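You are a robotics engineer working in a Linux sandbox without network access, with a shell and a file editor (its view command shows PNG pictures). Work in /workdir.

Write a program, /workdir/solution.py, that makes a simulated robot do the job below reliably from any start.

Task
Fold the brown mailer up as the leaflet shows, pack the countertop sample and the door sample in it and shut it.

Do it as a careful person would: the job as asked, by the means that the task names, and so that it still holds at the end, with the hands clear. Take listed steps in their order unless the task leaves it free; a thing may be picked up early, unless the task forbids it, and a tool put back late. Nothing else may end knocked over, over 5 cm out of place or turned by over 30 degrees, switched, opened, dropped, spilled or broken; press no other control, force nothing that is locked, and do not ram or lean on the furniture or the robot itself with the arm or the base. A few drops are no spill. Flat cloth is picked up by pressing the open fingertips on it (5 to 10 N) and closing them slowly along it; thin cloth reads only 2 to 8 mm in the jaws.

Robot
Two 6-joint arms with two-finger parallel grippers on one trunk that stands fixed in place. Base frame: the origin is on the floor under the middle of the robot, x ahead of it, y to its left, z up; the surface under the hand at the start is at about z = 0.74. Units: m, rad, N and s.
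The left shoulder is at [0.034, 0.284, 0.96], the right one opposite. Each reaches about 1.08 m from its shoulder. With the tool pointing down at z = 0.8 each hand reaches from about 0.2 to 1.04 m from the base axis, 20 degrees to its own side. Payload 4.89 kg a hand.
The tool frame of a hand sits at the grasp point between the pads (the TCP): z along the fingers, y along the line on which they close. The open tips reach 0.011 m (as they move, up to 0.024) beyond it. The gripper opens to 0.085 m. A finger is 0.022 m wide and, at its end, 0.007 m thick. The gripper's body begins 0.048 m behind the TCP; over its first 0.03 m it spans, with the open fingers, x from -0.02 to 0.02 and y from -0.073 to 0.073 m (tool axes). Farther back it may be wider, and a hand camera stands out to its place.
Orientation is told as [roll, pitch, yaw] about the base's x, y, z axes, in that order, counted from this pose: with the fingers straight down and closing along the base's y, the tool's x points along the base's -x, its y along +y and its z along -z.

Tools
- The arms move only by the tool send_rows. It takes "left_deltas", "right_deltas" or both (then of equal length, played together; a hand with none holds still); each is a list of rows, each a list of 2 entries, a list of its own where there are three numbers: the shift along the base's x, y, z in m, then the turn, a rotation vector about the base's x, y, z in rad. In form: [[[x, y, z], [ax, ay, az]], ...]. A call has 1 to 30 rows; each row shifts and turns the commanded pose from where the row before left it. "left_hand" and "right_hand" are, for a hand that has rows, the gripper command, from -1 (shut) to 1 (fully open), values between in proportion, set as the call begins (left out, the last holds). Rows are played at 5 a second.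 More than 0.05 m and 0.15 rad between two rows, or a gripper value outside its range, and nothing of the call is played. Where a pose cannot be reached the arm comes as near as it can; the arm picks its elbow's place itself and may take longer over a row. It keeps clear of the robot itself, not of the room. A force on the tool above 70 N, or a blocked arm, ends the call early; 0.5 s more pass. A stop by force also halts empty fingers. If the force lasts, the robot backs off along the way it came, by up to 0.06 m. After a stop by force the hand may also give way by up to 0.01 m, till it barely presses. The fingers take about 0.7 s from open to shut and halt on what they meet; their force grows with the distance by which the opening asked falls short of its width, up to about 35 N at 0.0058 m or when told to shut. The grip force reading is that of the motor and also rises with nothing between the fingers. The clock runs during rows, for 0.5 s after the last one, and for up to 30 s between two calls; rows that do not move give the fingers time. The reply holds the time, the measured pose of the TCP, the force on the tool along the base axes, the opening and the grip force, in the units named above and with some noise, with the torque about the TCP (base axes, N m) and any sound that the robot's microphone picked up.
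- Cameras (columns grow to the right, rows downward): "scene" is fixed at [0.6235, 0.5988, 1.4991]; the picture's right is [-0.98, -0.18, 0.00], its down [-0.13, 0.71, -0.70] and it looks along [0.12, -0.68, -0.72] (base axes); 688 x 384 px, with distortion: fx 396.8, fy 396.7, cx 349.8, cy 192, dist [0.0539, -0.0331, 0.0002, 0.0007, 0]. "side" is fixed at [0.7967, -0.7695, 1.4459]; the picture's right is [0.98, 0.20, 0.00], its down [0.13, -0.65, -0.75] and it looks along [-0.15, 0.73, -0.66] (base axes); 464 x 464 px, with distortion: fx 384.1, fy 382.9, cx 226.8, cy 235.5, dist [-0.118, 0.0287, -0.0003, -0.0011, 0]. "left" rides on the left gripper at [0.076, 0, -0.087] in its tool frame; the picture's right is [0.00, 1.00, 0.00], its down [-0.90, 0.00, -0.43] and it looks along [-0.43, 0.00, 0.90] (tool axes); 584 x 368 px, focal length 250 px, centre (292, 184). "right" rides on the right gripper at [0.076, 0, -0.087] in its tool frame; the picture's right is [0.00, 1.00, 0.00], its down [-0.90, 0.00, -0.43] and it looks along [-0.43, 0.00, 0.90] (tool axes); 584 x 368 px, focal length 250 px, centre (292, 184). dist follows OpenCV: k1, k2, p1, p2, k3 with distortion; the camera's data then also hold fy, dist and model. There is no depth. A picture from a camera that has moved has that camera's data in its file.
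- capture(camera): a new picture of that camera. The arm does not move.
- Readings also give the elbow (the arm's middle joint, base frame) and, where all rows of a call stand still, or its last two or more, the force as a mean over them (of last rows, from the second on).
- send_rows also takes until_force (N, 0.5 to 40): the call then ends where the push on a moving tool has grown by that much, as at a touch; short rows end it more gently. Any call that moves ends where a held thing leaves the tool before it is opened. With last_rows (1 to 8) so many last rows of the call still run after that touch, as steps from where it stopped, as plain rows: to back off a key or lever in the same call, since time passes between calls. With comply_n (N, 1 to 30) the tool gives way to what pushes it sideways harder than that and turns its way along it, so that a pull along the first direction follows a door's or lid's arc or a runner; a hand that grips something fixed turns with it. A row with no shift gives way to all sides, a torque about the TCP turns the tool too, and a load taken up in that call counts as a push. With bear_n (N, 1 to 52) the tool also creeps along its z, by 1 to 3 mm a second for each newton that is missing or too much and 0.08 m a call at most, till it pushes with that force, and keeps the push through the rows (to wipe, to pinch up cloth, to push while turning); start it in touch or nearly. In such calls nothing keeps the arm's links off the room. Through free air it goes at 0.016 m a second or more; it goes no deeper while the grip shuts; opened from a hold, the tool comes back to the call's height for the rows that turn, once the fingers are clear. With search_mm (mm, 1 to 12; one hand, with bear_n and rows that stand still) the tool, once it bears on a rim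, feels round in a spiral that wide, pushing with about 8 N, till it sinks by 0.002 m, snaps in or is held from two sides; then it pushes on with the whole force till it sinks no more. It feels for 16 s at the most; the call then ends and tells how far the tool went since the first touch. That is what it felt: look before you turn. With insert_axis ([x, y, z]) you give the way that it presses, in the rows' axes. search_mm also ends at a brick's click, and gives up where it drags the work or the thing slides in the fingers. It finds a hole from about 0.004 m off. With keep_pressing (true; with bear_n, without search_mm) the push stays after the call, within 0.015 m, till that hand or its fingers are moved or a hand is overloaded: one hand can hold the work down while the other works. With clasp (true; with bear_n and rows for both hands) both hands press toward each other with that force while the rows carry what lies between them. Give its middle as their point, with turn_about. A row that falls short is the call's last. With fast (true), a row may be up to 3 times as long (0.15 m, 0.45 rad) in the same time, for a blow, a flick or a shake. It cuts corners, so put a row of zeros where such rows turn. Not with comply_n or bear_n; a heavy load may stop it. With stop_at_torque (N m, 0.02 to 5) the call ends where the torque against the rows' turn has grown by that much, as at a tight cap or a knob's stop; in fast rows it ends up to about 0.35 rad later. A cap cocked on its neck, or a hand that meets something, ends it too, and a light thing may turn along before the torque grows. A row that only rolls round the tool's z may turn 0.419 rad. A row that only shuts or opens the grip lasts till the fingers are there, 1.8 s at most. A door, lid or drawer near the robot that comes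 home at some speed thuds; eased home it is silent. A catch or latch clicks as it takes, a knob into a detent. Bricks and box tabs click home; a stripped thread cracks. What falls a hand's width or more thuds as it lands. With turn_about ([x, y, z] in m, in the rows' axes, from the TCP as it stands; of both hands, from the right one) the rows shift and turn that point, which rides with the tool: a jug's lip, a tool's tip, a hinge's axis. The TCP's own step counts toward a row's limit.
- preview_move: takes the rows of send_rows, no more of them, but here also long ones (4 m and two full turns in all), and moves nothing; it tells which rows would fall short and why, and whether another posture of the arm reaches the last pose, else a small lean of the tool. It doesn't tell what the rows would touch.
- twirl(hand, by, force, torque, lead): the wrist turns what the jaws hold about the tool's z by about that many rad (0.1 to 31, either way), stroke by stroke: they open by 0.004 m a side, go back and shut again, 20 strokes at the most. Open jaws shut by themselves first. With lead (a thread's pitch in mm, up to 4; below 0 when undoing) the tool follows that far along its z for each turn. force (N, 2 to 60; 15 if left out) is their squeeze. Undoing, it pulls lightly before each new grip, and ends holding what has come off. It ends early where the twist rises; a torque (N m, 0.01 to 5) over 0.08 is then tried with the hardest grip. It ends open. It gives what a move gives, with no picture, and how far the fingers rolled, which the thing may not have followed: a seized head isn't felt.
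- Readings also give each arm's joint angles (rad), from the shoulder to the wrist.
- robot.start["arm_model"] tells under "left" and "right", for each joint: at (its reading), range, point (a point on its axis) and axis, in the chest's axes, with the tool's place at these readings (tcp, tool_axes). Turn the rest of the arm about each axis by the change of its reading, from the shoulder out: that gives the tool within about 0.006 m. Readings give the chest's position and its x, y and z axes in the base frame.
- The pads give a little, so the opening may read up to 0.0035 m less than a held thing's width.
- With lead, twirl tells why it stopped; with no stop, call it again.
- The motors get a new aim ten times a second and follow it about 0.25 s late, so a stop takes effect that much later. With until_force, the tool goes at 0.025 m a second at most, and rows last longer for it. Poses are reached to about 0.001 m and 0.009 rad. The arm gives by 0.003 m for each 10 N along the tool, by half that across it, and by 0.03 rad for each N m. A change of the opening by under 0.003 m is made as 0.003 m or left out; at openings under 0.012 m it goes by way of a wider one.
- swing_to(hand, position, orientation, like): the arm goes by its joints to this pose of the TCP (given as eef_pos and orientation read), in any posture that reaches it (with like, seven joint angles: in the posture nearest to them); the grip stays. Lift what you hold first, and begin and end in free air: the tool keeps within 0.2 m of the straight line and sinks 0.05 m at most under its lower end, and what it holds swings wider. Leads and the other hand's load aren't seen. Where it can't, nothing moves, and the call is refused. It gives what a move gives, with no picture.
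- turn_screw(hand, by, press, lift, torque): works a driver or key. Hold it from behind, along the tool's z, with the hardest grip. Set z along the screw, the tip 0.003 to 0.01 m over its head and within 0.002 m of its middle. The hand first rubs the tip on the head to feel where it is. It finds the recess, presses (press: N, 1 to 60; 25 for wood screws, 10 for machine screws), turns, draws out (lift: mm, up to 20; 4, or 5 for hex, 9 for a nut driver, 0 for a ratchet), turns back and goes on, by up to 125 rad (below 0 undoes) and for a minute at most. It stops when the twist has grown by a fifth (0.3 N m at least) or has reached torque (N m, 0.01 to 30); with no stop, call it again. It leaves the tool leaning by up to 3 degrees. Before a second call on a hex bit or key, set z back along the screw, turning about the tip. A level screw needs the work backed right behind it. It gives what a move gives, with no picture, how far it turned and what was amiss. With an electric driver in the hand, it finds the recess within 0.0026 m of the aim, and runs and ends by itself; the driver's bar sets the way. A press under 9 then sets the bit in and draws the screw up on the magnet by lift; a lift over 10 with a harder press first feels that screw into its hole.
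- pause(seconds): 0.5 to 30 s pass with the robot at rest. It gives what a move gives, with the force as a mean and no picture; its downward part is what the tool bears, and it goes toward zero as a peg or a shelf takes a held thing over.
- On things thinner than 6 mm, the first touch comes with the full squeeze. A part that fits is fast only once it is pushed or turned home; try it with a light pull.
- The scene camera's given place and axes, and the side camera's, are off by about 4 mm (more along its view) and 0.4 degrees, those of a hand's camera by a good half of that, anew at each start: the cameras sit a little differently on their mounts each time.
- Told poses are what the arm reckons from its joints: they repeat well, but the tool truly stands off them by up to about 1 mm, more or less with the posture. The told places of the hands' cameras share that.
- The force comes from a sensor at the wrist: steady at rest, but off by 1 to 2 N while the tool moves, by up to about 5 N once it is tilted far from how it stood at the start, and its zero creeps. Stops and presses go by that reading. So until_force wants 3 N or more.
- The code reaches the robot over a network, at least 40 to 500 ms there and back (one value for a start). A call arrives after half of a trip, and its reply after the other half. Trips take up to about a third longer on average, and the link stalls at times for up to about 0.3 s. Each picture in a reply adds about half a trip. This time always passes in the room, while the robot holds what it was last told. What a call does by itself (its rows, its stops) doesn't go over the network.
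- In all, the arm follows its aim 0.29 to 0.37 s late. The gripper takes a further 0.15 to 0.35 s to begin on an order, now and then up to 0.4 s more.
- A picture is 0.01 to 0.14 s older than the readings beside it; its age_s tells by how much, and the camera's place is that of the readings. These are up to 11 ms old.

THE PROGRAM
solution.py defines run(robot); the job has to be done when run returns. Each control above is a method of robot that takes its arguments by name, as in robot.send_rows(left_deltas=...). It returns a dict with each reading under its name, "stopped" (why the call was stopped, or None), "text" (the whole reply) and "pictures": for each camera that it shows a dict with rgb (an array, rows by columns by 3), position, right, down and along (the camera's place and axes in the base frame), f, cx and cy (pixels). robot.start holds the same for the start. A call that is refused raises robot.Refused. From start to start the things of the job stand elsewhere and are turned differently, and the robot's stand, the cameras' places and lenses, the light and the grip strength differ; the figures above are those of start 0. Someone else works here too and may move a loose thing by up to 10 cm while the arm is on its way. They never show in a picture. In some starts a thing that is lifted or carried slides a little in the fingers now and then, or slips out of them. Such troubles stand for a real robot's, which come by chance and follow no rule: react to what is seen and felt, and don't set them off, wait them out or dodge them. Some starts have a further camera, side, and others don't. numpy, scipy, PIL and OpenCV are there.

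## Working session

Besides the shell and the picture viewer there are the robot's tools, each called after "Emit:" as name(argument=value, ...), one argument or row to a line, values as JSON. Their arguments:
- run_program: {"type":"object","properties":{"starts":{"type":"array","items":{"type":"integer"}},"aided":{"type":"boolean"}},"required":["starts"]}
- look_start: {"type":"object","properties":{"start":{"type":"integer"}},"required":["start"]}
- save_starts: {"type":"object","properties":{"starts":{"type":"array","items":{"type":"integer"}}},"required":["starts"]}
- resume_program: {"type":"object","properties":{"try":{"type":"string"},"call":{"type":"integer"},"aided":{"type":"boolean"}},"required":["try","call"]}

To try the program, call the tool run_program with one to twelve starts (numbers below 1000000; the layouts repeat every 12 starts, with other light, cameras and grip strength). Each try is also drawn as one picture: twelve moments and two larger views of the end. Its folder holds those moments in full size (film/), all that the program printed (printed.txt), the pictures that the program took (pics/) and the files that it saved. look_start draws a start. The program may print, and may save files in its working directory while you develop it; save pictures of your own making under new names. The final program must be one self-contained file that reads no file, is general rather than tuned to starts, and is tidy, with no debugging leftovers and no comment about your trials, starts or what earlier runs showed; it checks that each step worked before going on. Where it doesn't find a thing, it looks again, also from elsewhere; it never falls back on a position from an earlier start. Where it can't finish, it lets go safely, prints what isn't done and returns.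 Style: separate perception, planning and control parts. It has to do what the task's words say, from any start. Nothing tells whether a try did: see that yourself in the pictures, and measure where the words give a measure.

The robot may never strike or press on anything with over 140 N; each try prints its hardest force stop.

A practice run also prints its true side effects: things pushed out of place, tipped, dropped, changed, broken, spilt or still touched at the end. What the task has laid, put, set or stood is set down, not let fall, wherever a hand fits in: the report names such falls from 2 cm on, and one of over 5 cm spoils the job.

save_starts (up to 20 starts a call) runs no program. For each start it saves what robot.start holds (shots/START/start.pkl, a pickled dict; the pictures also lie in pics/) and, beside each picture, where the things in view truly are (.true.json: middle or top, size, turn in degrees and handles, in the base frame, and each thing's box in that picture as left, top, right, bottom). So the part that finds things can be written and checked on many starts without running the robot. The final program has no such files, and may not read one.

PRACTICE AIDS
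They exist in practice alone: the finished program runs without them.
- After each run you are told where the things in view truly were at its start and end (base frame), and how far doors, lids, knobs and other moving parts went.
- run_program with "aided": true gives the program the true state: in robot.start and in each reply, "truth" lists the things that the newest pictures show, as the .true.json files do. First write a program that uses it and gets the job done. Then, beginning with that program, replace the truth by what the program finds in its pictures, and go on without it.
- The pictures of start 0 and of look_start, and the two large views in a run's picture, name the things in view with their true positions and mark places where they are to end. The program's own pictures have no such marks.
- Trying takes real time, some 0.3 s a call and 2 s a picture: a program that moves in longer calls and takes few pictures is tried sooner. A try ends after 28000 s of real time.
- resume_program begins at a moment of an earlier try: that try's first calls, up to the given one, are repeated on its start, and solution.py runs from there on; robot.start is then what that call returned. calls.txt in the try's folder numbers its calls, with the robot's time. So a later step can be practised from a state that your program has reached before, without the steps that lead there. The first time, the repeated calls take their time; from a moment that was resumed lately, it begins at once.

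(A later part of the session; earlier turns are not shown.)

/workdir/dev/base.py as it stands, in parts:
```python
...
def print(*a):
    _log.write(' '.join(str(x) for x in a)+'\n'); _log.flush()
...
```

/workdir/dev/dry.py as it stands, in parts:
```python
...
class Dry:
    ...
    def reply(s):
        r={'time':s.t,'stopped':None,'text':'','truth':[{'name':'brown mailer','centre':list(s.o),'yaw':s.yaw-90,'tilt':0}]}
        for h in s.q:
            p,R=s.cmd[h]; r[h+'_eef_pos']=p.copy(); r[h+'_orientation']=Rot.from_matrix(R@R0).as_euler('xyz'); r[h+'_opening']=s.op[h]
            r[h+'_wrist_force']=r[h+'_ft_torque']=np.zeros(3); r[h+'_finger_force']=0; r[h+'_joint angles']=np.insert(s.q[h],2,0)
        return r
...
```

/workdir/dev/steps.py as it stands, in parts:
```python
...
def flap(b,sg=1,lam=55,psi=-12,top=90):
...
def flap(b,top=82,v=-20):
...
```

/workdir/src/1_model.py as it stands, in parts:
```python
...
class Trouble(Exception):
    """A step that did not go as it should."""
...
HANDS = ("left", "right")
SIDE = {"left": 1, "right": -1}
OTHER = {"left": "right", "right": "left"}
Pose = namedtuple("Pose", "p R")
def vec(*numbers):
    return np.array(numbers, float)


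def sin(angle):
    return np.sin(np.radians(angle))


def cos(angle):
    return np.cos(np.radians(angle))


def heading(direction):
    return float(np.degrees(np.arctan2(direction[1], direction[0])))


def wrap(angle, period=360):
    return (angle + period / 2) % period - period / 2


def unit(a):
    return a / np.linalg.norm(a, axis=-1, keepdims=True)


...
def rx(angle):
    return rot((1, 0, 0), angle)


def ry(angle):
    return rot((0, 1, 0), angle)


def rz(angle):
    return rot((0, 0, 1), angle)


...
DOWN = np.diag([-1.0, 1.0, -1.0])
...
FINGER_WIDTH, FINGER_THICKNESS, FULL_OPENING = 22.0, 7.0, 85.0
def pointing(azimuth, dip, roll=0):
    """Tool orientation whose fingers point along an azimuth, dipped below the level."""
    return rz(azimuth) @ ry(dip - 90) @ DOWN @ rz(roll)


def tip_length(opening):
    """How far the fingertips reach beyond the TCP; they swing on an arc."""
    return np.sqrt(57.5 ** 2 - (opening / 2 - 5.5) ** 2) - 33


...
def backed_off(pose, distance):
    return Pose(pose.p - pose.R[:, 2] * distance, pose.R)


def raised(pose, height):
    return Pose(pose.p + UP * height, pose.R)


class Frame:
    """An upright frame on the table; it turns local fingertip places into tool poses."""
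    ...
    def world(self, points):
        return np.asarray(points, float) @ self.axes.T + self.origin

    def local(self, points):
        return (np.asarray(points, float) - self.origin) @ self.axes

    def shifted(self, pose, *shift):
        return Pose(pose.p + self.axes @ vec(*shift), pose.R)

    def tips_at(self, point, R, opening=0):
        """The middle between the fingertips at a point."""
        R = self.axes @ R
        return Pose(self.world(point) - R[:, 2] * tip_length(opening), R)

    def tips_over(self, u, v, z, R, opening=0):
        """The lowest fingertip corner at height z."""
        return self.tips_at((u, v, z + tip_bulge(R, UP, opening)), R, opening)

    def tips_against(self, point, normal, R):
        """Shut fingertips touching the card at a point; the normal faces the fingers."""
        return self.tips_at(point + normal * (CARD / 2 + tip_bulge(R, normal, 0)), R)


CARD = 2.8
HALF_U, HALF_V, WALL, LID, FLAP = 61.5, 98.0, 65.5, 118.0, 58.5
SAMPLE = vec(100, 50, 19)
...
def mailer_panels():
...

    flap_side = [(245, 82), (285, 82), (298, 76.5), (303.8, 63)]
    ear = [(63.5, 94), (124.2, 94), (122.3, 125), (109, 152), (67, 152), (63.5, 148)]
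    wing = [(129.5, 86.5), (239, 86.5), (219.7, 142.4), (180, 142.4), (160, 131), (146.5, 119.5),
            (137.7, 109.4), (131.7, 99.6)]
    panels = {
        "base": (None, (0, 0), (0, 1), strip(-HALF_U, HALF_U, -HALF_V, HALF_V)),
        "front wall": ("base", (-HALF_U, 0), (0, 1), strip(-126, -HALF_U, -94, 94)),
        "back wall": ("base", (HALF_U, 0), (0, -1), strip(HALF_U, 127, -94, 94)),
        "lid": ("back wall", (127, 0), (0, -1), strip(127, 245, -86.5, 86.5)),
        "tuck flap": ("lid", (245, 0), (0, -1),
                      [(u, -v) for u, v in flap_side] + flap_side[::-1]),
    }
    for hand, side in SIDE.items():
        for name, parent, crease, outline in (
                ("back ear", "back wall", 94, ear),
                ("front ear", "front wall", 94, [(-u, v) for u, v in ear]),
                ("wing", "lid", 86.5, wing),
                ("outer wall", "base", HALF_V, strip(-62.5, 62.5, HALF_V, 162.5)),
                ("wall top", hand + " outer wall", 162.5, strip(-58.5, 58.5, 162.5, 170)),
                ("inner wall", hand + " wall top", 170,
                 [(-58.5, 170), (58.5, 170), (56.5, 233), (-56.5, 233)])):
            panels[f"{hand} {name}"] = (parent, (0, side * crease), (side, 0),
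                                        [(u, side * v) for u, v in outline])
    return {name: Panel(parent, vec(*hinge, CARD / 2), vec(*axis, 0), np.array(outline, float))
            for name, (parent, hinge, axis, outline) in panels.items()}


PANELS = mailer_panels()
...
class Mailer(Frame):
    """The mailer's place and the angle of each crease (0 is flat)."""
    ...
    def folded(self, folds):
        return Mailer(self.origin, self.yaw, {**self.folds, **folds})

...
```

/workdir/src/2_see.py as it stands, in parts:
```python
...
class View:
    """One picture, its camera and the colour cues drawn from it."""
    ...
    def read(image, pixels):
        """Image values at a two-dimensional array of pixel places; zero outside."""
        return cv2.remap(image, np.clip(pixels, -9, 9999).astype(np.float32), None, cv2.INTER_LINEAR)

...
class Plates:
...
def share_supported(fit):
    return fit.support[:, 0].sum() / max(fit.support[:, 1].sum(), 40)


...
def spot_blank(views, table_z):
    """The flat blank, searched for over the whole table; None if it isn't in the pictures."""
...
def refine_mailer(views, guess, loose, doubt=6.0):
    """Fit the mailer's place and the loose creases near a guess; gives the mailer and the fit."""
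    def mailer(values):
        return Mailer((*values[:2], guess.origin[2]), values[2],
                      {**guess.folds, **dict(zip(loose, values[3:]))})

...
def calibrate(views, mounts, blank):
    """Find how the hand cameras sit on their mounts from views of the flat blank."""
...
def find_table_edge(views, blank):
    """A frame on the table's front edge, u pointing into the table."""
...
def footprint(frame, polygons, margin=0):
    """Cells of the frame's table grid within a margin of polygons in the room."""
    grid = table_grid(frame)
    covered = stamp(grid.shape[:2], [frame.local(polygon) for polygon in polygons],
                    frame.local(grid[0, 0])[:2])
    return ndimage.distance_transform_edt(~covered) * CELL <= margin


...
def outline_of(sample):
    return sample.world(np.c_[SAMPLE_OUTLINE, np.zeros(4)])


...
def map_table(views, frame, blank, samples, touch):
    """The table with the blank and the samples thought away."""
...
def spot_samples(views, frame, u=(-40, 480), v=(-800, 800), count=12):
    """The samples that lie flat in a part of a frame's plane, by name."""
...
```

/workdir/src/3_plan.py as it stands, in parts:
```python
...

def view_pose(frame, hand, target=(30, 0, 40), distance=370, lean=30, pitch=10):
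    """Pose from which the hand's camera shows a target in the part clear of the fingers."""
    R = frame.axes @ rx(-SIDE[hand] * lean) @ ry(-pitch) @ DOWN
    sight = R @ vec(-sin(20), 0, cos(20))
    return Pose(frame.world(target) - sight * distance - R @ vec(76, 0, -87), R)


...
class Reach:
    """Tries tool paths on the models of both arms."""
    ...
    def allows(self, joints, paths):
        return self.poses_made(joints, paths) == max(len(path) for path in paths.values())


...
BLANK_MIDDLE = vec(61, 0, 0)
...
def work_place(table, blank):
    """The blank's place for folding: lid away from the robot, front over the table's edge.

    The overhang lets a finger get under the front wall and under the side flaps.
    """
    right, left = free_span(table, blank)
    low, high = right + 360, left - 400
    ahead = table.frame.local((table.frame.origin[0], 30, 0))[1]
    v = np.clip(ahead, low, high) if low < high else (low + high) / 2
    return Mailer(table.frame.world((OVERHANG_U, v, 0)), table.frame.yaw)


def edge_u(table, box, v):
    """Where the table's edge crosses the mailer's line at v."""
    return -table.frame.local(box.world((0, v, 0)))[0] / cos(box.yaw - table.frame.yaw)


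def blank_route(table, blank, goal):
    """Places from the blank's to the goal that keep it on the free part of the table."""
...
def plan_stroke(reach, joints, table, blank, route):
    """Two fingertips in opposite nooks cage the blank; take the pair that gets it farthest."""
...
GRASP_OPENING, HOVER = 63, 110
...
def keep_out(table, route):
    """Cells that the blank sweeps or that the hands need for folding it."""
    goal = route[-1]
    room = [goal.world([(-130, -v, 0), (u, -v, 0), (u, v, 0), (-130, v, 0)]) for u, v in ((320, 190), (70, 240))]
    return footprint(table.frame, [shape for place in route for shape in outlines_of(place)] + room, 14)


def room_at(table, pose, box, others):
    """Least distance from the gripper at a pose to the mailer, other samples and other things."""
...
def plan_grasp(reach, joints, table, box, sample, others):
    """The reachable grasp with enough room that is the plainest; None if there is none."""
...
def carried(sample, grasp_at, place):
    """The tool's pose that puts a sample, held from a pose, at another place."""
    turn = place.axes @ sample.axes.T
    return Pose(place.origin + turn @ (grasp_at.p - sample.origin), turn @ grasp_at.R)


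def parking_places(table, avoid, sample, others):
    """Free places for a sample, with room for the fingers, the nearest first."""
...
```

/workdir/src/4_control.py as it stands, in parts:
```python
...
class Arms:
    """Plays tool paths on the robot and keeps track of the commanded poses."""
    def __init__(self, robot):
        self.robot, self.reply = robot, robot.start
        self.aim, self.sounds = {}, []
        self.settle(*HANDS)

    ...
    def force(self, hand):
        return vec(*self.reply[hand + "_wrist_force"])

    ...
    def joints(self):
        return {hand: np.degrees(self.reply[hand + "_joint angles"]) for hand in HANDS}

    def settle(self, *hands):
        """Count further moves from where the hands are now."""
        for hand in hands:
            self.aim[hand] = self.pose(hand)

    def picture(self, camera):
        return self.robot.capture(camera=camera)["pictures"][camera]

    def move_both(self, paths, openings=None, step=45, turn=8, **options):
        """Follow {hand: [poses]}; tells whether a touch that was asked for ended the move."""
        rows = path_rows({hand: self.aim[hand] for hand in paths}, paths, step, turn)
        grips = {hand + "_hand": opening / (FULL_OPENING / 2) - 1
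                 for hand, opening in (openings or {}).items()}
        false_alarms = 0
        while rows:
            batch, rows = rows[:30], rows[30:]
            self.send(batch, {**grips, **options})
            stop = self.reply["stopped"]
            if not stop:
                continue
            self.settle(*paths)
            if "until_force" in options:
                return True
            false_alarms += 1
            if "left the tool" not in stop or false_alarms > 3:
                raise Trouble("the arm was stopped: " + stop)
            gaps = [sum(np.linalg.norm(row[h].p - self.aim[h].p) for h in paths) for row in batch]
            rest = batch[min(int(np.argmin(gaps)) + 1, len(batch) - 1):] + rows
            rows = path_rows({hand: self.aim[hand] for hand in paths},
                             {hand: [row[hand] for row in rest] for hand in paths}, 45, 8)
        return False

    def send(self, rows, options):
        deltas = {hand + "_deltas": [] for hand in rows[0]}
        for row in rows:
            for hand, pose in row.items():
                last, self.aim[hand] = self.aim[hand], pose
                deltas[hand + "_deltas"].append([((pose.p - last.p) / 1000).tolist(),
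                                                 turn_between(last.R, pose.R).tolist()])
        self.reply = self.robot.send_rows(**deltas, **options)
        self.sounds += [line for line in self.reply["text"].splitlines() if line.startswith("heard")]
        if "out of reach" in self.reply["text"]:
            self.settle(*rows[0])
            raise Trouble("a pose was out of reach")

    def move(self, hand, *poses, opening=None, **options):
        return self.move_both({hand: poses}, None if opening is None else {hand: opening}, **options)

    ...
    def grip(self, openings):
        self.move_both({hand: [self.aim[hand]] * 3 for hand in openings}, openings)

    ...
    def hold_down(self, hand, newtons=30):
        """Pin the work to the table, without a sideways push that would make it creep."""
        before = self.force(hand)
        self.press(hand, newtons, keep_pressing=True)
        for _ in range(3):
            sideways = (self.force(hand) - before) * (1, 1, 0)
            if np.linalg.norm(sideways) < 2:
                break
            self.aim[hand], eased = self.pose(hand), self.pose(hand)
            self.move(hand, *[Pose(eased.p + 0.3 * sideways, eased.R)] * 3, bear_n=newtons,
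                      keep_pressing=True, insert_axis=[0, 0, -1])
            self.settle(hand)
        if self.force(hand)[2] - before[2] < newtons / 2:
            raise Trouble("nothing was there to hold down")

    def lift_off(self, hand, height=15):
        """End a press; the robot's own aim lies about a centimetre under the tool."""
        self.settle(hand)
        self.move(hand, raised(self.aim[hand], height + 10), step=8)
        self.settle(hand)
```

```bash
cd /workdir; cat > /tmp/ins.py <<'EOF'
s=open('/workdir/src/4_control.py').read()
s=s.replace("self.aim, self.sounds = {}, []","self.aim, self.clicks, self.carrier = {}, 0, None")
s=s.replace('''        self.sounds += [line for line in self.reply["text"].splitlines() if line.startswith("heard")]
''','''        self.clicks += sum(line.count("click") for line in self.reply["text"].splitlines()
                           if line.startswith("heard"))
''')
s=s.replace('''            if not stop:
                continue
            self.settle(*paths)
            if "until_force" in options:
                return True
''','''            if stop:
                self.settle(*paths)
            if self.carrier and self.opening(self.carrier) < SAMPLE[1] - 8:
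                self.carrier = None
                raise Trouble("the sample is not in the fingers")
            if not stop:
                continue
            if "until_force" in options and "left the tool" not in stop:
                return True
''')
s=s.replace("self.aim[hand], eased = self.pose(hand), self.pose(hand)","eased = self.aim[hand]")
s+='''class Skills:
    """The hand work on the mailer.  Each skill starts and ends with the hands in free air."""

    def __init__(self, arms, table):
        self.arms, self.table = arms, table

    def shift(self, box, hand, u, v, z, **options):
        self.arms.move(hand, box.shifted(self.arms.aim[hand], u, v, z), **options)

    def pinch_card(self, *hands):
        self.arms.grip({hand: 0 for hand in hands})
        if not all(1.2 < self.arms.opening(hand) < 7 for hand in hands):
            raise Trouble("the fingers missed the card")

    # ---- Moving the flat blank ----

    def slide_blank(self, stroke):
        arms = self.arms
        arms.move_both(stroke.above, {hand: 0 for hand in HANDS})
        arms.move_both({hand: [raised(poses[0], 14)] for hand, poses in stroke.down.items()}, step=25)
        if arms.move_both(stroke.down, step=4, until_force=6):
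            raise Trouble("a finger came down on something")
        arms.move_both({hand: poses[:1] for hand, poses in stroke.along.items()}, step=4)
        arms.move_both(stroke.along, step=14, turn=4)
        arms.move_both({hand: poses[:1] for hand, poses in stroke.away.items()}, step=4)
        arms.move_both({hand: poses[1:] for hand, poses in stroke.away.items()})

    # ---- Front and back wall ----

    @staticmethod
    def behind_wall(box, end, angle, radius, v, R):
        """Fingertips on the outer face of the back (end 1) or front (end -1) wall."""
        along, normal = vec(end * cos(angle), 0, sin(angle)), vec(end * sin(angle), 0, -cos(angle))
        return box.tips_against(vec(end * HALF_U, v, CARD / 2) + radius * along, normal, R)

    def raise_back(self, box):
        """Tip the blank over the table's edge, get a finger under the lid and swing it up."""
        arms, presser, scoop = self.arms, pointing(0, 55), pointing(-88, 20, -90)

        def press(u, z):
            return box.tips_over(u, -10, z, presser, FULL_OPENING)

        arms.move_both({"right": [press(-108, 60), press(-108, 8)],
                        "left": [box.tips_over(265, 130, 130, scoop), box.tips_over(270, 110, 36, scoop)]},
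                       {"right": FULL_OPENING, "left": 0})
        arms.move("right", press(-108, CARD - 0.345 * (edge_u(self.table, box, -10) + 113)), step=4)
        arms.move("left", box.tips_over(265, 52, 36, scoop), step=20)
        arms.move("right", press(-108, 15), step=5)
        arms.move("right", press(-5, 30), step=30)
        arms.move("right", press(-5, 4), step=8)
        arms.hold_down("right")
        arms.move("left", *[self.behind_wall(box, 1, a, 208, 52, scoop) for a in np.linspace(20, 125, 18)])
        arms.move("left", *[self.behind_wall(box, 1, a, 208, 52, scoop) for a in np.linspace(125, 45, 10)])
        self.shift(box, "left", 0, 130, 40)
        arms.lift_off("right", 40)

    def raise_front(self, box):
        """Lift the overhanging front wall from below."""
        arms, R = self.arms, pointing(-25, 55)
        arms.move_both({"left": [box.tips_over(-150, 130, 150, pointing(-25, 70)), box.tips_over(-160, 70, 40, R)],
                        "right": [box.tips_over(0, -60, 120, DOWN, 85), box.tips_over(15, -35, 30, DOWN, 85)]},
                       {"right": FULL_OPENING, "left": 0})
        arms.move("right", box.tips_over(15, -35, 4, DOWN, 85), step=10)
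        arms.hold_down("right")
        arms.move("left", box.tips_over(-150, 55, -28, R), box.tips_over(-128, 50, -28, R), step=20)
        arms.move("left", *[self.behind_wall(box, -1, a, 48, 50, R) for a in np.linspace(0, 95, 6)])
        arms.move("left", *[self.behind_wall(box, -1, a, 48, 50, R) for a in np.linspace(90, 30, 3)])
        self.shift(box, "left", -20, 10, 60)
        arms.lift_off("right", 15)
        self.shift(box, "right", 0, 0, 80)

    def crease_walls(self, box, ends):
        """Bend the walls far over, so that they spring back to about upright."""
        arms, holder = self.arms, rx(12) @ rz(90) @ DOWN
        arms.move_both({"right": [box.tips_over(20, -195, 90, holder, 70)],
                        "left": [box.tips_over(-60, 220, 150, pointing(-70, 60, -70))]}, {"right": 70, "left": 0})
        arms.move("right", box.tips_over(20, -195, 4, holder, 70), step=25)
        arms.hold_down("right")
        if 1 in ends:
            def back(angle, radius=54):
                R = pointing(-135, np.interp(angle, (70, 130), (24, 65)), -90)
                return self.behind_wall(box, 1, angle, radius, 55, R)

            arms.move("left", box.tips_over(100, 215, 90, pointing(-110, 45, -90)),
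                      box.shifted(back(43, 50), 20, 120, 15), back(43, 50))
            self.overbend(box, 1, back, 45)
            self.shift(box, "left", 15, 130, 20)
            arms.move("left", box.tips_over(100, 215, 110, pointing(-110, 55, -90)),
                      box.tips_over(-80, 200, 120, pointing(-50, 60, -40)))
        if -1 in ends:
            def front(angle, radius=54):
                R = pointing(-25, np.interp(angle, (60, 130), (45, 60)))
                return self.behind_wall(box, -1, angle, radius, 30, R)

            arms.move("left", box.shifted(front(35), -30, 20, 40), box.shifted(front(35), -15, 0, 0), front(35))
            self.overbend(box, -1, front, 35)
            self.shift(box, "left", -20, 20, 60)
        arms.lift_off("right", 15)
        self.shift(box, "right", -20, 0, 110)

    def overbend(self, box, end, at, start):
        self.arms.move("left", *[at(angle) for angle in np.linspace(start, 138, 6)])
        for newtons in (30, 34):
            self.arms.press("left", newtons, box.axes @ vec(-end * sin(30), 0, -cos(30)), rows=8)
        self.arms.move("left", at(125, 52), step=15)
        self.arms.settle("left")
        self.arms.move("left", *[at(angle, 50) for angle in np.linspace(120, 70, 4)])

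    def straighten_back(self, box):
        """Nudge the back wall upright by the wing; a worked crease stays where it is put."""
        def at(angle):
            return self.behind_wall(box, 1, angle, 130, 105, pointing(-125, 30, -90))

        self.arms.move("left", box.shifted(at(58), -60, 85, 0), box.shifted(at(58), 0, 70, 0), at(58))
        self.arms.move("left", at(70), at(82))
        self.arms.move("left", at(92), step=8)
        self.arms.move("left", at(80), box.shifted(at(80), 0, 75, 0))

    def straighten_front(self, box):
        def at(angle):
            return self.behind_wall(box, -1, angle, 54, 45, pointing(-60, 45, -90))

        self.arms.move("left", box.tips_over(-20, 200, 110, pointing(-85, 45, -90)),
                       box.shifted(at(58), -20, 60, 40), at(58))
        self.arms.move("left", at(78))
        self.arms.move("left", at(89), step=4)
        self.arms.move("left", at(70), box.shifted(at(70), -10, 120, 30))

    # ---- Ears and side walls ----

    def pin_base(self, box, worker):
        """The other hand stands on the base, away from the side that is worked on."""
        arms, holder, side, R = self.arms, OTHER[worker], SIDE[worker], ry(-10) @ DOWN

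        def hold(u, v, z):
            return box.tips_over(u, -side * v, z, R, 34)

        arms.move_both({worker: [box.tips_over(-15, side * 190, 110, pointing(-side * 90, 50, -side * 90))],
                        holder: [hold(-20, 70, 140)]}, {worker: 0, holder: 34})
        arms.move(holder, hold(-12, 33, 100), hold(0, 33, 40))
        arms.move(holder, hold(5, 33, 4), step=15)
        arms.hold_down(holder)

    def unpin_base(self, box, worker):
        holder = OTHER[worker]
        self.arms.lift_off(holder)
        above = box.shifted(self.arms.aim[holder], -15, 0, 80)
        self.arms.move(holder, above, box.shifted(above, 0, 0, 10), box.shifted(above, -10, -SIDE[worker] * 110, 40))

    def fold_ear(self, box, hand, end):
        """Sweep an ear round till it lies on its wall; it springs back to about square."""
        side, wall = SIDE[hand], box.folds["back wall" if end > 0 else "front wall"]
        up, inward = vec(end * cos(wall), 0, sin(wall)), vec(-end * sin(wall), 0, cos(wall))
        outward = vec(0, side, 0)

        def at(angle):
            azimuth = -side * (90 + end * np.interp(angle, (0, 60, 130), (15, 0, -15)))
            point = (vec(end * HALF_U, side * 94, CARD / 2) + 24 * up
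                     + 40 * (cos(angle) * outward + sin(angle) * inward))
            return box.tips_against(point, sin(angle) * outward - cos(angle) * inward,
                                    pointing(azimuth, 45, -side * 90))

        self.arms.move(hand, box.shifted(at(-45), 0, side * 30, 60), at(-45))
        self.arms.move(hand, *[at(a) for a in np.r_[np.linspace(-45, 100, 11), np.linspace(110, 175, 11)]])
        self.arms.move(hand, *[at(a) for a in np.linspace(175, 75, 6)], box.shifted(at(75), 0, side * 45, 25))

    def roll_side(self, box, hand):
        """Lift the side flap with one finger, then wrap it over the ears between both."""
        arms, side, opening = self.arms, SIDE[hand], 46

        def upper_finger(u, v, z, R):
            toward = R[:, 1] * (1 if R[1, 1] * side < 0 else -1)
            return box.tips_at(vec(u, side * v, z) - toward * (opening + FINGER_THICKNESS) / 2, R, opening)

        def lift(angle):
            R = pointing(-side * np.interp(angle, (35, 80), (72, 90)), np.interp(angle, (60, 90), (22, 15)),
                         -side * 90)
            radius = np.interp(angle, (0, 90), (117, 112))
            u = np.interp(angle, (35, 85), (edge_u(self.table, box, side * 225) - 26, -3))
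            return upper_finger(u, HALF_V + radius * cos(angle) + 4 * sin(angle),
                                CARD / 2 + radius * sin(angle) - 4 * cos(angle), R)

        def wrap_over(v, z):
            dip = max(15, np.degrees(np.arcsin(min(1, (102 - v) / 49.5))))
            return upper_finger(-3, v, z, pointing(-side * 90, dip, -side * 90))

        def astride(v, z, width):
            return box.tips_at((0, side * v, z), DOWN, width)

        arms.move(hand, box.shifted(lift(-10), -35, 0, 120), opening=opening)
        arms.move(hand, box.shifted(lift(-10), -35, 0, 0))
        arms.move(hand, lift(-10), step=20)
        arms.move(hand, *[lift(angle) for angle in np.linspace(0, 88, 9)])
        arms.move(hand, *[wrap_over(*p) for p in ((93, 111), (85, 108), (77, 102), (70, 96), (65, 89), (61, 81))],
                  turn=5)
        self.unpin_base(box, hand)
        arms.move(hand, *[wrap_over(*p) for p in ((58, 70), (56, 60), (54, 50), (53, 36))], step=8, turn=5)
        arms.move(hand, astride(79, 24, opening), step=10)
        arms.move(hand, astride(82, 7, 36), opening=36, step=4)
        arms.move(hand, astride(88, 7, 36), opening=24, step=2)
        arms.move(hand, astride(94, 7, 0), opening=0, step=2)
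        if not 6 < arms.opening(hand) < 14:
            raise Trouble("the side wall is not between the fingers")
        arms.press(hand, 30, rows=10)
        arms.grip({hand: 28})
        arms.settle(hand)
        self.shift(box, hand, 0, 0, 90)
        arms.settle(hand)

    def seat_tabs(self, box, hand):
        """Press on the wall's top till its tabs are in their slots."""
        def over(z):
            return box.tips_at((5, SIDE[hand] * 93, z), DOWN)

        self.arms.move(hand, over(95), opening=0)
        self.arms.move(hand, over(72), step=8)
        self.arms.press(hand, 18, rows=8)
        self.arms.lift_off(hand, 25)

    def slide_box(self, box, hand, goal):
        """Take the box by a side wall and slide it."""
        def astride(place, z):
            return place.tips_at((0, SIDE[hand] * 94, z), DOWN)

        self.arms.move(hand, astride(box, 95), opening=32)
        self.arms.move(hand, astride(box, 25), step=30)
        self.arms.grip({hand: 0})
        if not 6 < self.arms.opening(hand) < 14:
            raise Trouble("the side wall is not between the fingers")
        self.arms.move(hand, astride(goal, 26), step=15, turn=3)
        self.arms.grip({hand: 30})
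        self.arms.move(hand, astride(goal, 110))

    # ---- Lid ----

    @staticmethod
    def lid_frame(lid):
        """The lid's hinge and axes: x its outer normal, z from the hinge to the flap."""
        return Pose(vec(HALF_U + 0.5, 0, WALL + CARD / 2), ry(-lid))

    def flap_frame(self, lid, flap):
        hinge, axes = self.lid_frame(lid)
        return Pose(hinge + axes[:, 2] * LID, ry(-lid - flap))

    @staticmethod
    def lid_tilt(box):
        return box.folds["lid"] + box.folds["back wall"] - 90

    def crease_flap(self, box):
        """Bend the tuck flap over in the right hand while the left holds the box."""
        arms, holder, lid = self.arms, rx(-25) @ DOWN, self.lid_tilt(box)

        def at(flap):
            hinge, axes = self.flap_frame(lid, flap)
            return box.tips_at(hinge + axes @ vec(0, -20, 16), axes @ rz(90) @ DOWN)

        start = box.folds["tuck flap"]
        arms.move_both({"right": [box.shifted(backed_off(at(start), 65), -80, -30, 0), backed_off(at(start), 65)],
                        "left": [box.tips_over(-10, 150, 150, holder), box.tips_over(-10, 97, 85, holder)]},
                       {"right": 40, "left": 0})
        arms.move("left", box.tips_over(-10, 97, 70, holder), step=8)
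        arms.hold_down("left", 12)
        arms.move("right", at(start), step=25)
        self.pinch_card("right")
        arms.move("right", *[at(flap) for flap in np.linspace(start, 84, 12)[1:]])
        arms.move("right", *[at(flap) for flap in np.linspace(84, 45, 6)[1:]])
        arms.grip({"right": 25})
        arms.move("right", backed_off(at(45), 60), step=20)
        arms.lift_off("left", 30)

    def on_wing(self, box, hand, wing, lid):
        side, (hinge, axes) = SIDE[hand], self.lid_frame(lid)
        swing = rz(side * wing)
        return box.tips_at(hinge + axes @ (vec(0, side * 86.5, 70) + swing @ vec(0, side * 33, 0)),
                           axes @ swing @ rx(-side * 26) @ rz(-side * 90) @ DOWN)

    def fold_wings(self, box):
        """Take both wings, turn them in and bring the lid down till they dip into the box."""
        arms, lid = self.arms, self.lid_tilt(box)
        first = {hand: box.folds[hand + " wing"] for hand in HANDS}

        def both(stages, back=0):
            return {hand: [backed_off(self.on_wing(box, hand, first[hand] + share * (92 - first[hand]), tilt), back)
                           for share, tilt in stages] for hand in HANDS}

        arms.move_both({hand: [box.shifted(poses[0], -90, 0, 20)] for hand, poses in both([(0, lid)], 60).items()},
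                       {hand: 40 for hand in HANDS})
        arms.move_both(both([(0, lid)], 58), step=25)
        arms.move_both(both([(0, lid)]), step=25)
        self.pinch_card(*HANDS)
        arms.move_both(both([(share, lid) for share in np.linspace(0, 1, 13)[1:]]))
        arms.move_both(both([(1, tilt) for tilt in np.linspace(lid, 45, 8)[1:]]))

    def leave_wing(self, box, hand):
        at = self.on_wing(box, hand, 90, 45)
        self.arms.move(hand, at, at, at, opening=18)
        self.arms.move(hand, backed_off(at, 50), step=20)
        self.shift(box, hand, 0, SIDE[hand] * 100, 10)

    def astride_crease(self, box, lid, flap, reach):
        """Pose and opening with one fingertip on the lid and the other on the flap."""
        hinge, axes = self.lid_frame(lid)
        on_lid = hinge + axes @ vec(CARD / 2, -25, LID - 50)
        hinge, axes = self.flap_frame(lid, flap)
        on_flap = hinge + axes @ vec(CARD / 2, -25, reach)
        opening, y = np.linalg.norm(on_flap - on_lid), unit(on_flap - on_lid)
        z = vec(-y[2], 0, y[0])
        return box.tips_at((on_lid + on_flap) / 2, np.c_[np.cross(y, z), y, z], opening), opening

    def tuck_flap(self, box, holding_wings):
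        """Fold the flap in under the lid and lower both till the flap is behind the front wall."""
        arms = self.arms
        if holding_wings:
            self.leave_wing(box, "right")
        pose, opening = self.astride_crease(box, 45, 50, 38)
        arms.move("right", box.tips_over(-50, -170, 200, pointing(30, 70, -40), opening), backed_off(pose, 40),
                  opening=opening)
        arms.move("right", pose, step=15)
        if holding_wings:
            self.leave_wing(box, "left")
        R = pointing(-115, 40, -90)
        fence = box.tips_against(vec(HALF_U + 1, -5, 25), vec(1, 0, 0), R)
        arms.move("left", box.tips_over(-20, 220, 170, pointing(-100, 50, -90)), box.tips_over(100, 200, 90, R),
                  box.shifted(fence, 34, 90, 20), box.shifted(fence, 24, 0, 0), opening=0)
        arms.move("left", fence, step=10)
        for stage in ((47, 62, 38), (49, 76, 38), (51, 90, 38), (54, 104, 37), (55, 115, 34), (61, 115, 34),
                      (66, 113, 34), (70, 108, 34)):
            pose, opening = self.astride_crease(box, *stage)
            before = arms.force("right")
            arms.move("right", pose, opening=opening, step=4, turn=2.3)
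            if np.linalg.norm(arms.force("right") - before) > 15:
                raise Trouble("the flap caught on something")
        arms.grip({"right": min(opening + 20, FULL_OPENING)})
        self.shift(box, "right", -5, 0, 60)
        arms.move("left", box.shifted(fence, 24, 0, 0), box.shifted(fence, 34, 90, 20), box.tips_over(100, 200, 110, R))

    def press_lid(self, box):
        def at(lid):
            hinge, axes = self.lid_frame(lid)
            return box.tips_against(hinge + axes[:, 2] * 100, axes[:, 0], pointing(0, 80))

        first = min(self.lid_tilt(box) - 5, 80)
        self.arms.move("right", raised(at(first), 50), opening=0)
        self.arms.move("right", at(first), step=20)
        if self.arms.move("right", *[at(lid) for lid in np.linspace(first, 88, 5)[1:]], step=5, until_force=18):
            raise Trouble("the lid does not go down")
        self.arms.press("right", 12, rows=8)
        self.arms.lift_off("right", 30)

    # ---- Samples ----

    def take(self, hand, pose):
        self.arms.move(hand, raised(pose, 50), raised(pose, 26), opening=GRASP_OPENING, step=25)
        if self.arms.move(hand, pose, step=5, until_force=8):
            raise Trouble("a finger came down on something")
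        self.arms.grip({hand: 0})
        if abs(self.arms.opening(hand) - SAMPLE[1] + 1) > 4:
            raise Trouble("the fingers missed the sample")
        self.arms.carrier = hand
        self.arms.move(hand, raised(pose, 32), step=12)

    def set_down(self, hand, pose):
        """Lower the sample till it rests, let go and draw the fingers up."""
        arms = self.arms
        if arms.move(hand, raised(pose, 0.5), step=5, until_force=9) and arms.pose(hand).p[2] > pose.p[2] + 14:
            arms.move(hand, raised(arms.aim[hand], 20), step=10)
            raise Trouble("something is in the sample's way")
        arms.carrier = None
        arms.grip({hand: SAMPLE[1] + 8})
        arms.move(hand, raised(arms.aim[hand], 40), step=20)

    def push_aside(self, box, hand, sample):
        """Push a sample in the box toward the far side wall, to make room for the next."""
        side, R = SIDE[hand], ry(-13) @ DOWN
        v = side * box.local(sample.origin)[1]

        def at(across, z):
            return box.tips_at((0, side * across, z), R)

        self.arms.move(hand, at(v + 44, 50), opening=0)
        self.arms.move(hand, at(v + 44, 10), step=20)
        self.arms.move(hand, at(-20, 10), step=8)
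        self.arms.move(hand, at(-10, 12), at(-10, 12), box.shifted(at(-10, 100), -15, 0, 0))


'''
open('/workdir/src/4_control.py','w').write(s)
EOF
python3 /tmp/ins.py; cat > src/5_job.py <<'EOF'
# ======================================================================================
# The job
# ======================================================================================

TABLE_HEIGHT = 740
WALLS = {1: "back wall", -1: "front wall"}
EARS = {1: "back ear", -1: "front ear"}
SQUARE = {name: 90.0 for name in PANELS if name.endswith(("wall", "top", "ear"))}


class Job:
    """Does the steps in the leaflet's order and looks after each whether it worked."""

    def __init__(self, robot):
        self.robot, self.arms, self.reach = robot, Arms(robot), Reach(robot.start)
        self.mounts = {hand: np.zeros(6) for hand in HANDS}
        self.box = self.table = self.skills = None
        self.samples = {}

    # ---- Looking ----

    def view(self, hand):
        return View(self.arms.picture(hand), self.mounts[hand], self.arms.pose(hand), self.arms.opening(hand))

    def views_from(self, poses):
        self.arms.move_both({hand: [pose] * 2 for hand, pose in poses.items()}, {hand: FULL_OPENING for hand in poses})
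        return [self.view(hand) for hand in poses]

    def look(self, expected=None, **sight):
        """Find the mailer anew; expected gives the creases that have just been worked."""
        guess = self.box.folded(expected or {})
        frame = Frame(guess.world(BLANK_MIDDLE) - self.table.frame.axes @ BLANK_MIDDLE, self.table.frame.yaw)
        views = self.views_from({hand: view_pose(frame, hand, **sight) for hand in HANDS})
        self.box = self.read_mailer(views, guess, expected or {})
        return views

    def read_mailer(self, views, guess, expected):
        return refine_mailer(views, guess, {name: 8 for name in expected})[0]

    def find_blank(self):
        for x, y in ((540, 30), (640, 200), (640, -170)):
            views = self.views_from({hand: Pose(vec(x, y + side * 220, TABLE_HEIGHT + 340), ry(-8) @ DOWN)
                                     for hand, side in SIDE.items()})
            blank, fit = spot_blank(views, TABLE_HEIGHT)
            if share_supported(fit) > 0.42:
                return blank, views
        raise Trouble("the flat mailer was not found")

    def survey(self):
        """Find the blank, the table and the samples, and calibrate the cameras on the way."""
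        arms = self.arms
        blank, views = self.find_blank()
        x, y, _ = blank.world(BLANK_MIDDLE)
        for roll, apart in ((80, 210), (-80, 170)):
            views += self.views_from({hand: Pose(vec(min(x, 720), y + side * apart, TABLE_HEIGHT + 310),
                                                 rz(side * roll) @ DOWN) for hand, side in SIDE.items()})
        frame = Frame((min(x, 720) - 50, y, TABLE_HEIGHT), 0)
        views += self.views_from({hand: view_pose(frame, hand) for hand in HANDS})
        middle = Frame(blank.world((15, 0, 0)), 0)
        arms.move_both({hand: [middle.tips_at((0, side * 105, z), DOWN) for z in (60, 14)]
                        for hand, side in SIDE.items()}, {hand: 0 for hand in HANDS})
        felt = {}
        for hand in HANDS:
            if not arms.move(hand, raised(arms.aim[hand], -35), step=2.5, until_force=5):
                raise Trouble("the table was not felt")
            felt[hand] = arms.pose(hand).p[2] - tip_length(0) - CARD
        for hand in HANDS:
            arms.lift_off(hand, 20)
        height = np.mean(list(felt.values()))
        self.box, fit = calibrate(views, self.mounts, Mailer((*blank.origin[:2], height), blank.yaw))
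        edge = find_table_edge(views[2:6], self.box)
        if share_supported(fit) < 0.7 or edge is None:
            raise Trouble("the pictures of the blank and the table do not agree")
        self.samples = spot_samples(views, edge)
        self.table = map_table(views, edge, self.box, self.samples.values(),
                               {hand: z - height for hand, z in felt.items()})
        self.skills = Skills(arms, self.table)

    def find_sample(self, name):
        """Search the table for a sample from several places."""
        frame = Frame(self.table.frame.world((0, self.table.frame.local(self.box.origin)[1], 0)), self.table.frame.yaw)
        for u, v, pitch in ((60, 250, 8), (170, 230, 0), (-20, 330, 15), (120, 150, 10)):
            views = self.views_from({hand: frame.tips_at((u, side * v, 290), ry(-pitch) @ DOWN)
                                     for hand, side in SIDE.items()})
            found = spot_samples(views, self.table.frame)
            self.samples.update(found)
            if name in found:
                return
        raise Trouble(f"the {name} was not found")

    # ---- Trying ----

    def back_away(self):
        """From wherever a step broke off, get both hands into free air."""
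        arms = self.arms
        arms.settle(*HANDS)
        arms.grip({hand: max(arms.opening(hand), min(arms.opening(hand) + 14, 45)) for hand in HANDS
                   if hand != arms.carrier})
        arms.move_both({hand: [backed_off(arms.aim[hand], 25)] for hand in HANDS}, step=10)
        arms.settle(*HANDS)
        arms.move_both({hand: [backed_off(arms.aim[hand], 60)] for hand in HANDS}, step=20)
        arms.move_both({hand: [raised(arms.aim[hand], max(0, TABLE_HEIGHT + 200 - arms.aim[hand].p[2]))]
                        for hand in HANDS})

    def step(self, what, work, expected, done, tries=3, **sight):
        for _ in range(tries):
            try:
                work()
            except Trouble as trouble:
                print(f"{what}: {trouble}")
                self.back_away()
            self.look(expected, **sight)
            if done(self.box.folds):
                return
        raise Trouble(f"could not {what}")

    # ---- Samples ----

    def detour(self, box, pose, height):
        """Poses that lead from beside the box round the standing wing to a place on the table."""
        u, v, _ = box.local(pose.p)
        wide = np.sign(v) * max(abs(v), 225)
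        return [Pose(box.world((-30, np.sign(v) * 215, height)), box.axes @ ry(-13) @ DOWN),
                Pose(box.world((u, wide, height)), pose.R)]

    def pick(self, name):
        """Look at a sample from close by and take it; gives the grasp and where it lay."""
        for _ in range(4):
            if name not in self.samples:
                self.find_sample(name)
                self.look()
            grasp = self.grasp_for(name)
            hover = backed_off(grasp.pose, HOVER)
            self.arms.move(grasp.hand, *self.detour(self.box, hover, 170), hover, hover, opening=FULL_OPENING)
            seen = spot_samples([self.view(grasp.hand)], self.samples.pop(name), (-160, 160), (-160, 160), 4)
            if name not in seen:
                self.arms.move(grasp.hand, raised(hover, 160))
                continue
            self.samples[name] = seen[name]
            closer = self.grasp_for(name)
            if closer.hand != grasp.hand or np.linalg.norm(closer.pose.p - grasp.pose.p) > 25:
                self.arms.move(grasp.hand, *self.detour(self.box, hover, 170)[::-1])
                continue
            self.arms.move(grasp.hand, raised(closer.pose, 70))
            sample = self.samples.pop(name)
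            self.skills.take(closer.hand, closer.pose)
            return closer, sample
        raise Trouble(f"the {name} could not be taken")

    def grasp_for(self, name):
        others = [sample for other, sample in self.samples.items() if other != name]
        grasp = plan_grasp(self.reach, self.arms.joints(), self.table, self.box, self.samples[name], others)
        if grasp is None:
            raise Trouble(f"there is no way to grip the {name}")
        return grasp

    def park(self, name, avoid):
        grasp, sample = self.pick(name)
        facing = heading(-grasp.pose.R[:, 0])
        sample = Frame(sample.origin, facing + wrap(sample.yaw - facing, 180))
        for place in parking_places(self.table, avoid, sample, list(self.samples.values()))[:40]:
            pose = carried(sample, grasp.pose, place)
            if (room_at(self.table, pose, self.box, list(self.samples.values())) > 5
                    and self.reach.allows(self.arms.joints(), {grasp.hand: [raised(pose, 32), pose]})):
                break
        else:
            place, pose = sample, grasp.pose
        self.arms.move(grasp.hand, raised(pose, 32), step=25)
        self.skills.set_down(grasp.hand, pose)
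        self.arms.move(grasp.hand, raised(pose, 130))
        self.samples[name] = place

    def put_in(self, name, first):
        grasp, sample = self.pick(name)
        arms, box, hand = self.arms, self.box, grasp.hand
        facing = heading(-grasp.pose.R[:, 0])
        sample = Frame(sample.origin, facing + wrap(sample.yaw - facing, 180))
        place = Frame(box.world((3, SIDE[hand] * (-22 if first else 23), CARD)), box.yaw)
        pose = carried(sample, grasp.pose, place)
        beside, out = self.detour(box, grasp.pose, grasp.pose.p[2] - box.origin[2] + 32)
        beside = box.shifted(pose, -14, SIDE[hand] * 215 - box.local(pose.p)[1], 30)
        arms.move(hand, out, beside, beside, step=30)
        self.view(hand)
        arms.move(hand, box.shifted(beside, 0, -SIDE[hand] * 40, 52), box.shifted(pose, -14, 0, 82), raised(pose, 80),
                  step=25)
        self.skills.set_down(hand, pose)
        if first:
            self.skills.push_aside(box, hand, place)
        else:
            self.skills.shift(box, hand, -15, 0, 70)

    # ---- The leaflet's steps ----

    def lay_out(self):
        """Bring the blank to the work place, first taking the samples out of its way."""
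        goal = work_place(self.table, self.box)
        for _ in range(10):
            u, v, _ = goal.local(self.box.origin)
            if abs(u) < 3.5 and abs(v) < 15 and abs(wrap(self.box.yaw - goal.yaw)) < 1.3:
                return
            route = blank_route(self.table, self.box, goal)
            avoid = keep_out(self.table, [self.box] + route)
            try:
                for name in SAMPLE_PLATES:
                    if name not in self.samples:
                        self.find_sample(name)
                    if (footprint(self.table.frame, [outline_of(self.samples[name])]) & avoid).any():
                        self.park(name, avoid)
                self.look()
                route = blank_route(self.table, self.box, goal)
                stroke = plan_stroke(self.reach, self.arms.joints(), self.table, self.box, route)
                if stroke is None:
                    raise Trouble("the blank's corners are out of reach")
                self.skills.slide_blank(stroke)
                self.box = stroke.end
            except Trouble as trouble:
                print(f"lay the blank out: {trouble}")
                self.back_away()
            self.look()
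        raise Trouble("could not bring the blank to the table's edge")

    def raise_walls(self):
        skills = self.skills
        self.step("raise the back wall", lambda: skills.raise_back(self.box),
                  {"back wall": 56, "lid": 0}, lambda folds: folds["back wall"] > 46)
        self.step("raise the front wall", lambda: skills.raise_front(self.box),
                  {"front wall": 48}, lambda folds: folds["front wall"] > 39)
        bent_ears = {f"{hand} {ear}": -14 for hand in HANDS for ear in EARS.values()}
        self.step("crease the front and back wall",
                  lambda: skills.crease_walls(self.box, [end for end in WALLS if self.box.folds[WALLS[end]] < 76]),
                  {"back wall": 82, "front wall": 83, **bent_ears},
                  lambda folds: min(folds[wall] for wall in WALLS.values()) >= 76)

    def fold_ears(self, hand):
        ears = {end: f"{hand} {ear}" for end, ear in EARS.items()}

        def work():
            self.skills.pin_base(self.box, hand)
            for end, ear in ears.items():
                if self.box.folds[ear] < 72:
                    self.skills.fold_ear(self.box, hand, end)
            if hand == "left":
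                self.skills.straighten_back(self.box)
                self.skills.straighten_front(self.box)
            self.skills.unpin_base(self.box, hand)

        upright = 85 if hand == "left" else 76
        self.step(f"fold the {hand} ears", work,
                  {**{ear: 87 for ear in ears.values()}, **{wall: upright for wall in WALLS.values()}},
                  lambda folds: min(folds[ear] for ear in ears.values()) >= 72)

    def roll_side(self, hand):
        def work():
            if self.box.folds[hand + " inner wall"] < 70:
                self.skills.pin_base(self.box, hand)
                self.skills.roll_side(self.box, hand)
            self.skills.seat_tabs(self.box, hand)

        self.step(f"roll the {hand} side wall in", work,
                  {name: 90 for name in SQUARE if not name.startswith(OTHER[hand])},
                  lambda folds: folds[hand + " outer wall"] > 82 and folds[hand + " inner wall"] > 75)

    def draw_in(self):
        """Slide the box fully onto the table."""
        v = self.table.frame.local(self.box.origin)[1]
        goal = Frame(self.table.frame.world((max(90, 650 - self.table.frame.origin[0]), v, 0)), self.table.frame.yaw)

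        def work():
            self.skills.slide_box(self.box, "right", goal)
            self.box = Mailer(goal.origin, goal.yaw, self.box.folds)

        self.step("slide the box onto the table", work, {"lid": 0},
                  lambda folds: np.linalg.norm(self.box.origin - goal.origin) < 25)

    def pack(self):
        for first, name in zip((True, False), SAMPLE_PLATES):
            self.step(f"pack the {name}", lambda: self.put_in(name, first), {"lid": 0}, lambda folds: True)

    def shut(self):
        skills, tall = self.skills, {"target": (20, 0, 100), "distance": 380, "pitch": 22}
        self.look({"lid": 0, "tuck flap": 0, "left wing": 0, "right wing": 0}, **tall)
        self.step("crease the tuck flap", lambda: skills.crease_flap(self.box),
                  {"tuck flap": 42, "lid": 0}, lambda folds: folds["tuck flap"] > 27, **tall)

        def tuck():
            skills.fold_wings(self.box)
            skills.tuck_flap(self.box, True)

        self.step("tuck the wings and the flap in", tuck,
                  {"lid": 66, "tuck flap": 103, "left wing": 89, "right wing": 89},
                  lambda folds: folds["lid"] > 61 and folds["lid"] + folds["tuck flap"] > 160, tries=1)
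        self.step("shut the lid", lambda: skills.press_lid(self.box), {"lid": 90, "tuck flap": 89},
                  lambda folds: folds["lid"] > 86)

    def stages(self):
        return [("find the mailer", self.survey),
                ("lay the blank at the table's edge", self.lay_out),
                ("raise the front and back wall", self.raise_walls),
                ("fold the right ears", lambda: self.fold_ears("right")),
                ("fold the left ears", lambda: self.fold_ears("left")),
                ("roll the left side", lambda: self.roll_side("left")),
                ("roll the right side", lambda: self.roll_side("right")),
                ("slide the box onto the table", self.draw_in),
                ("pack the samples", self.pack),
                ("shut the lid", self.shut)]

    def run(self):
        stages = self.stages()
        for k, (_, stage) in enumerate(stages):
            try:
                stage()
            except (Trouble, self.robot.Refused) as trouble:
                print(f"Stopped: {trouble}.")
                print("Not done: " + "; ".join(name for name, _ in stages[k:]) + ".")
                return
        print("The mailer is folded, packed and shut.")


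def run(robot):
    Job(robot).run()
EOF
```

```text
(no output)
```

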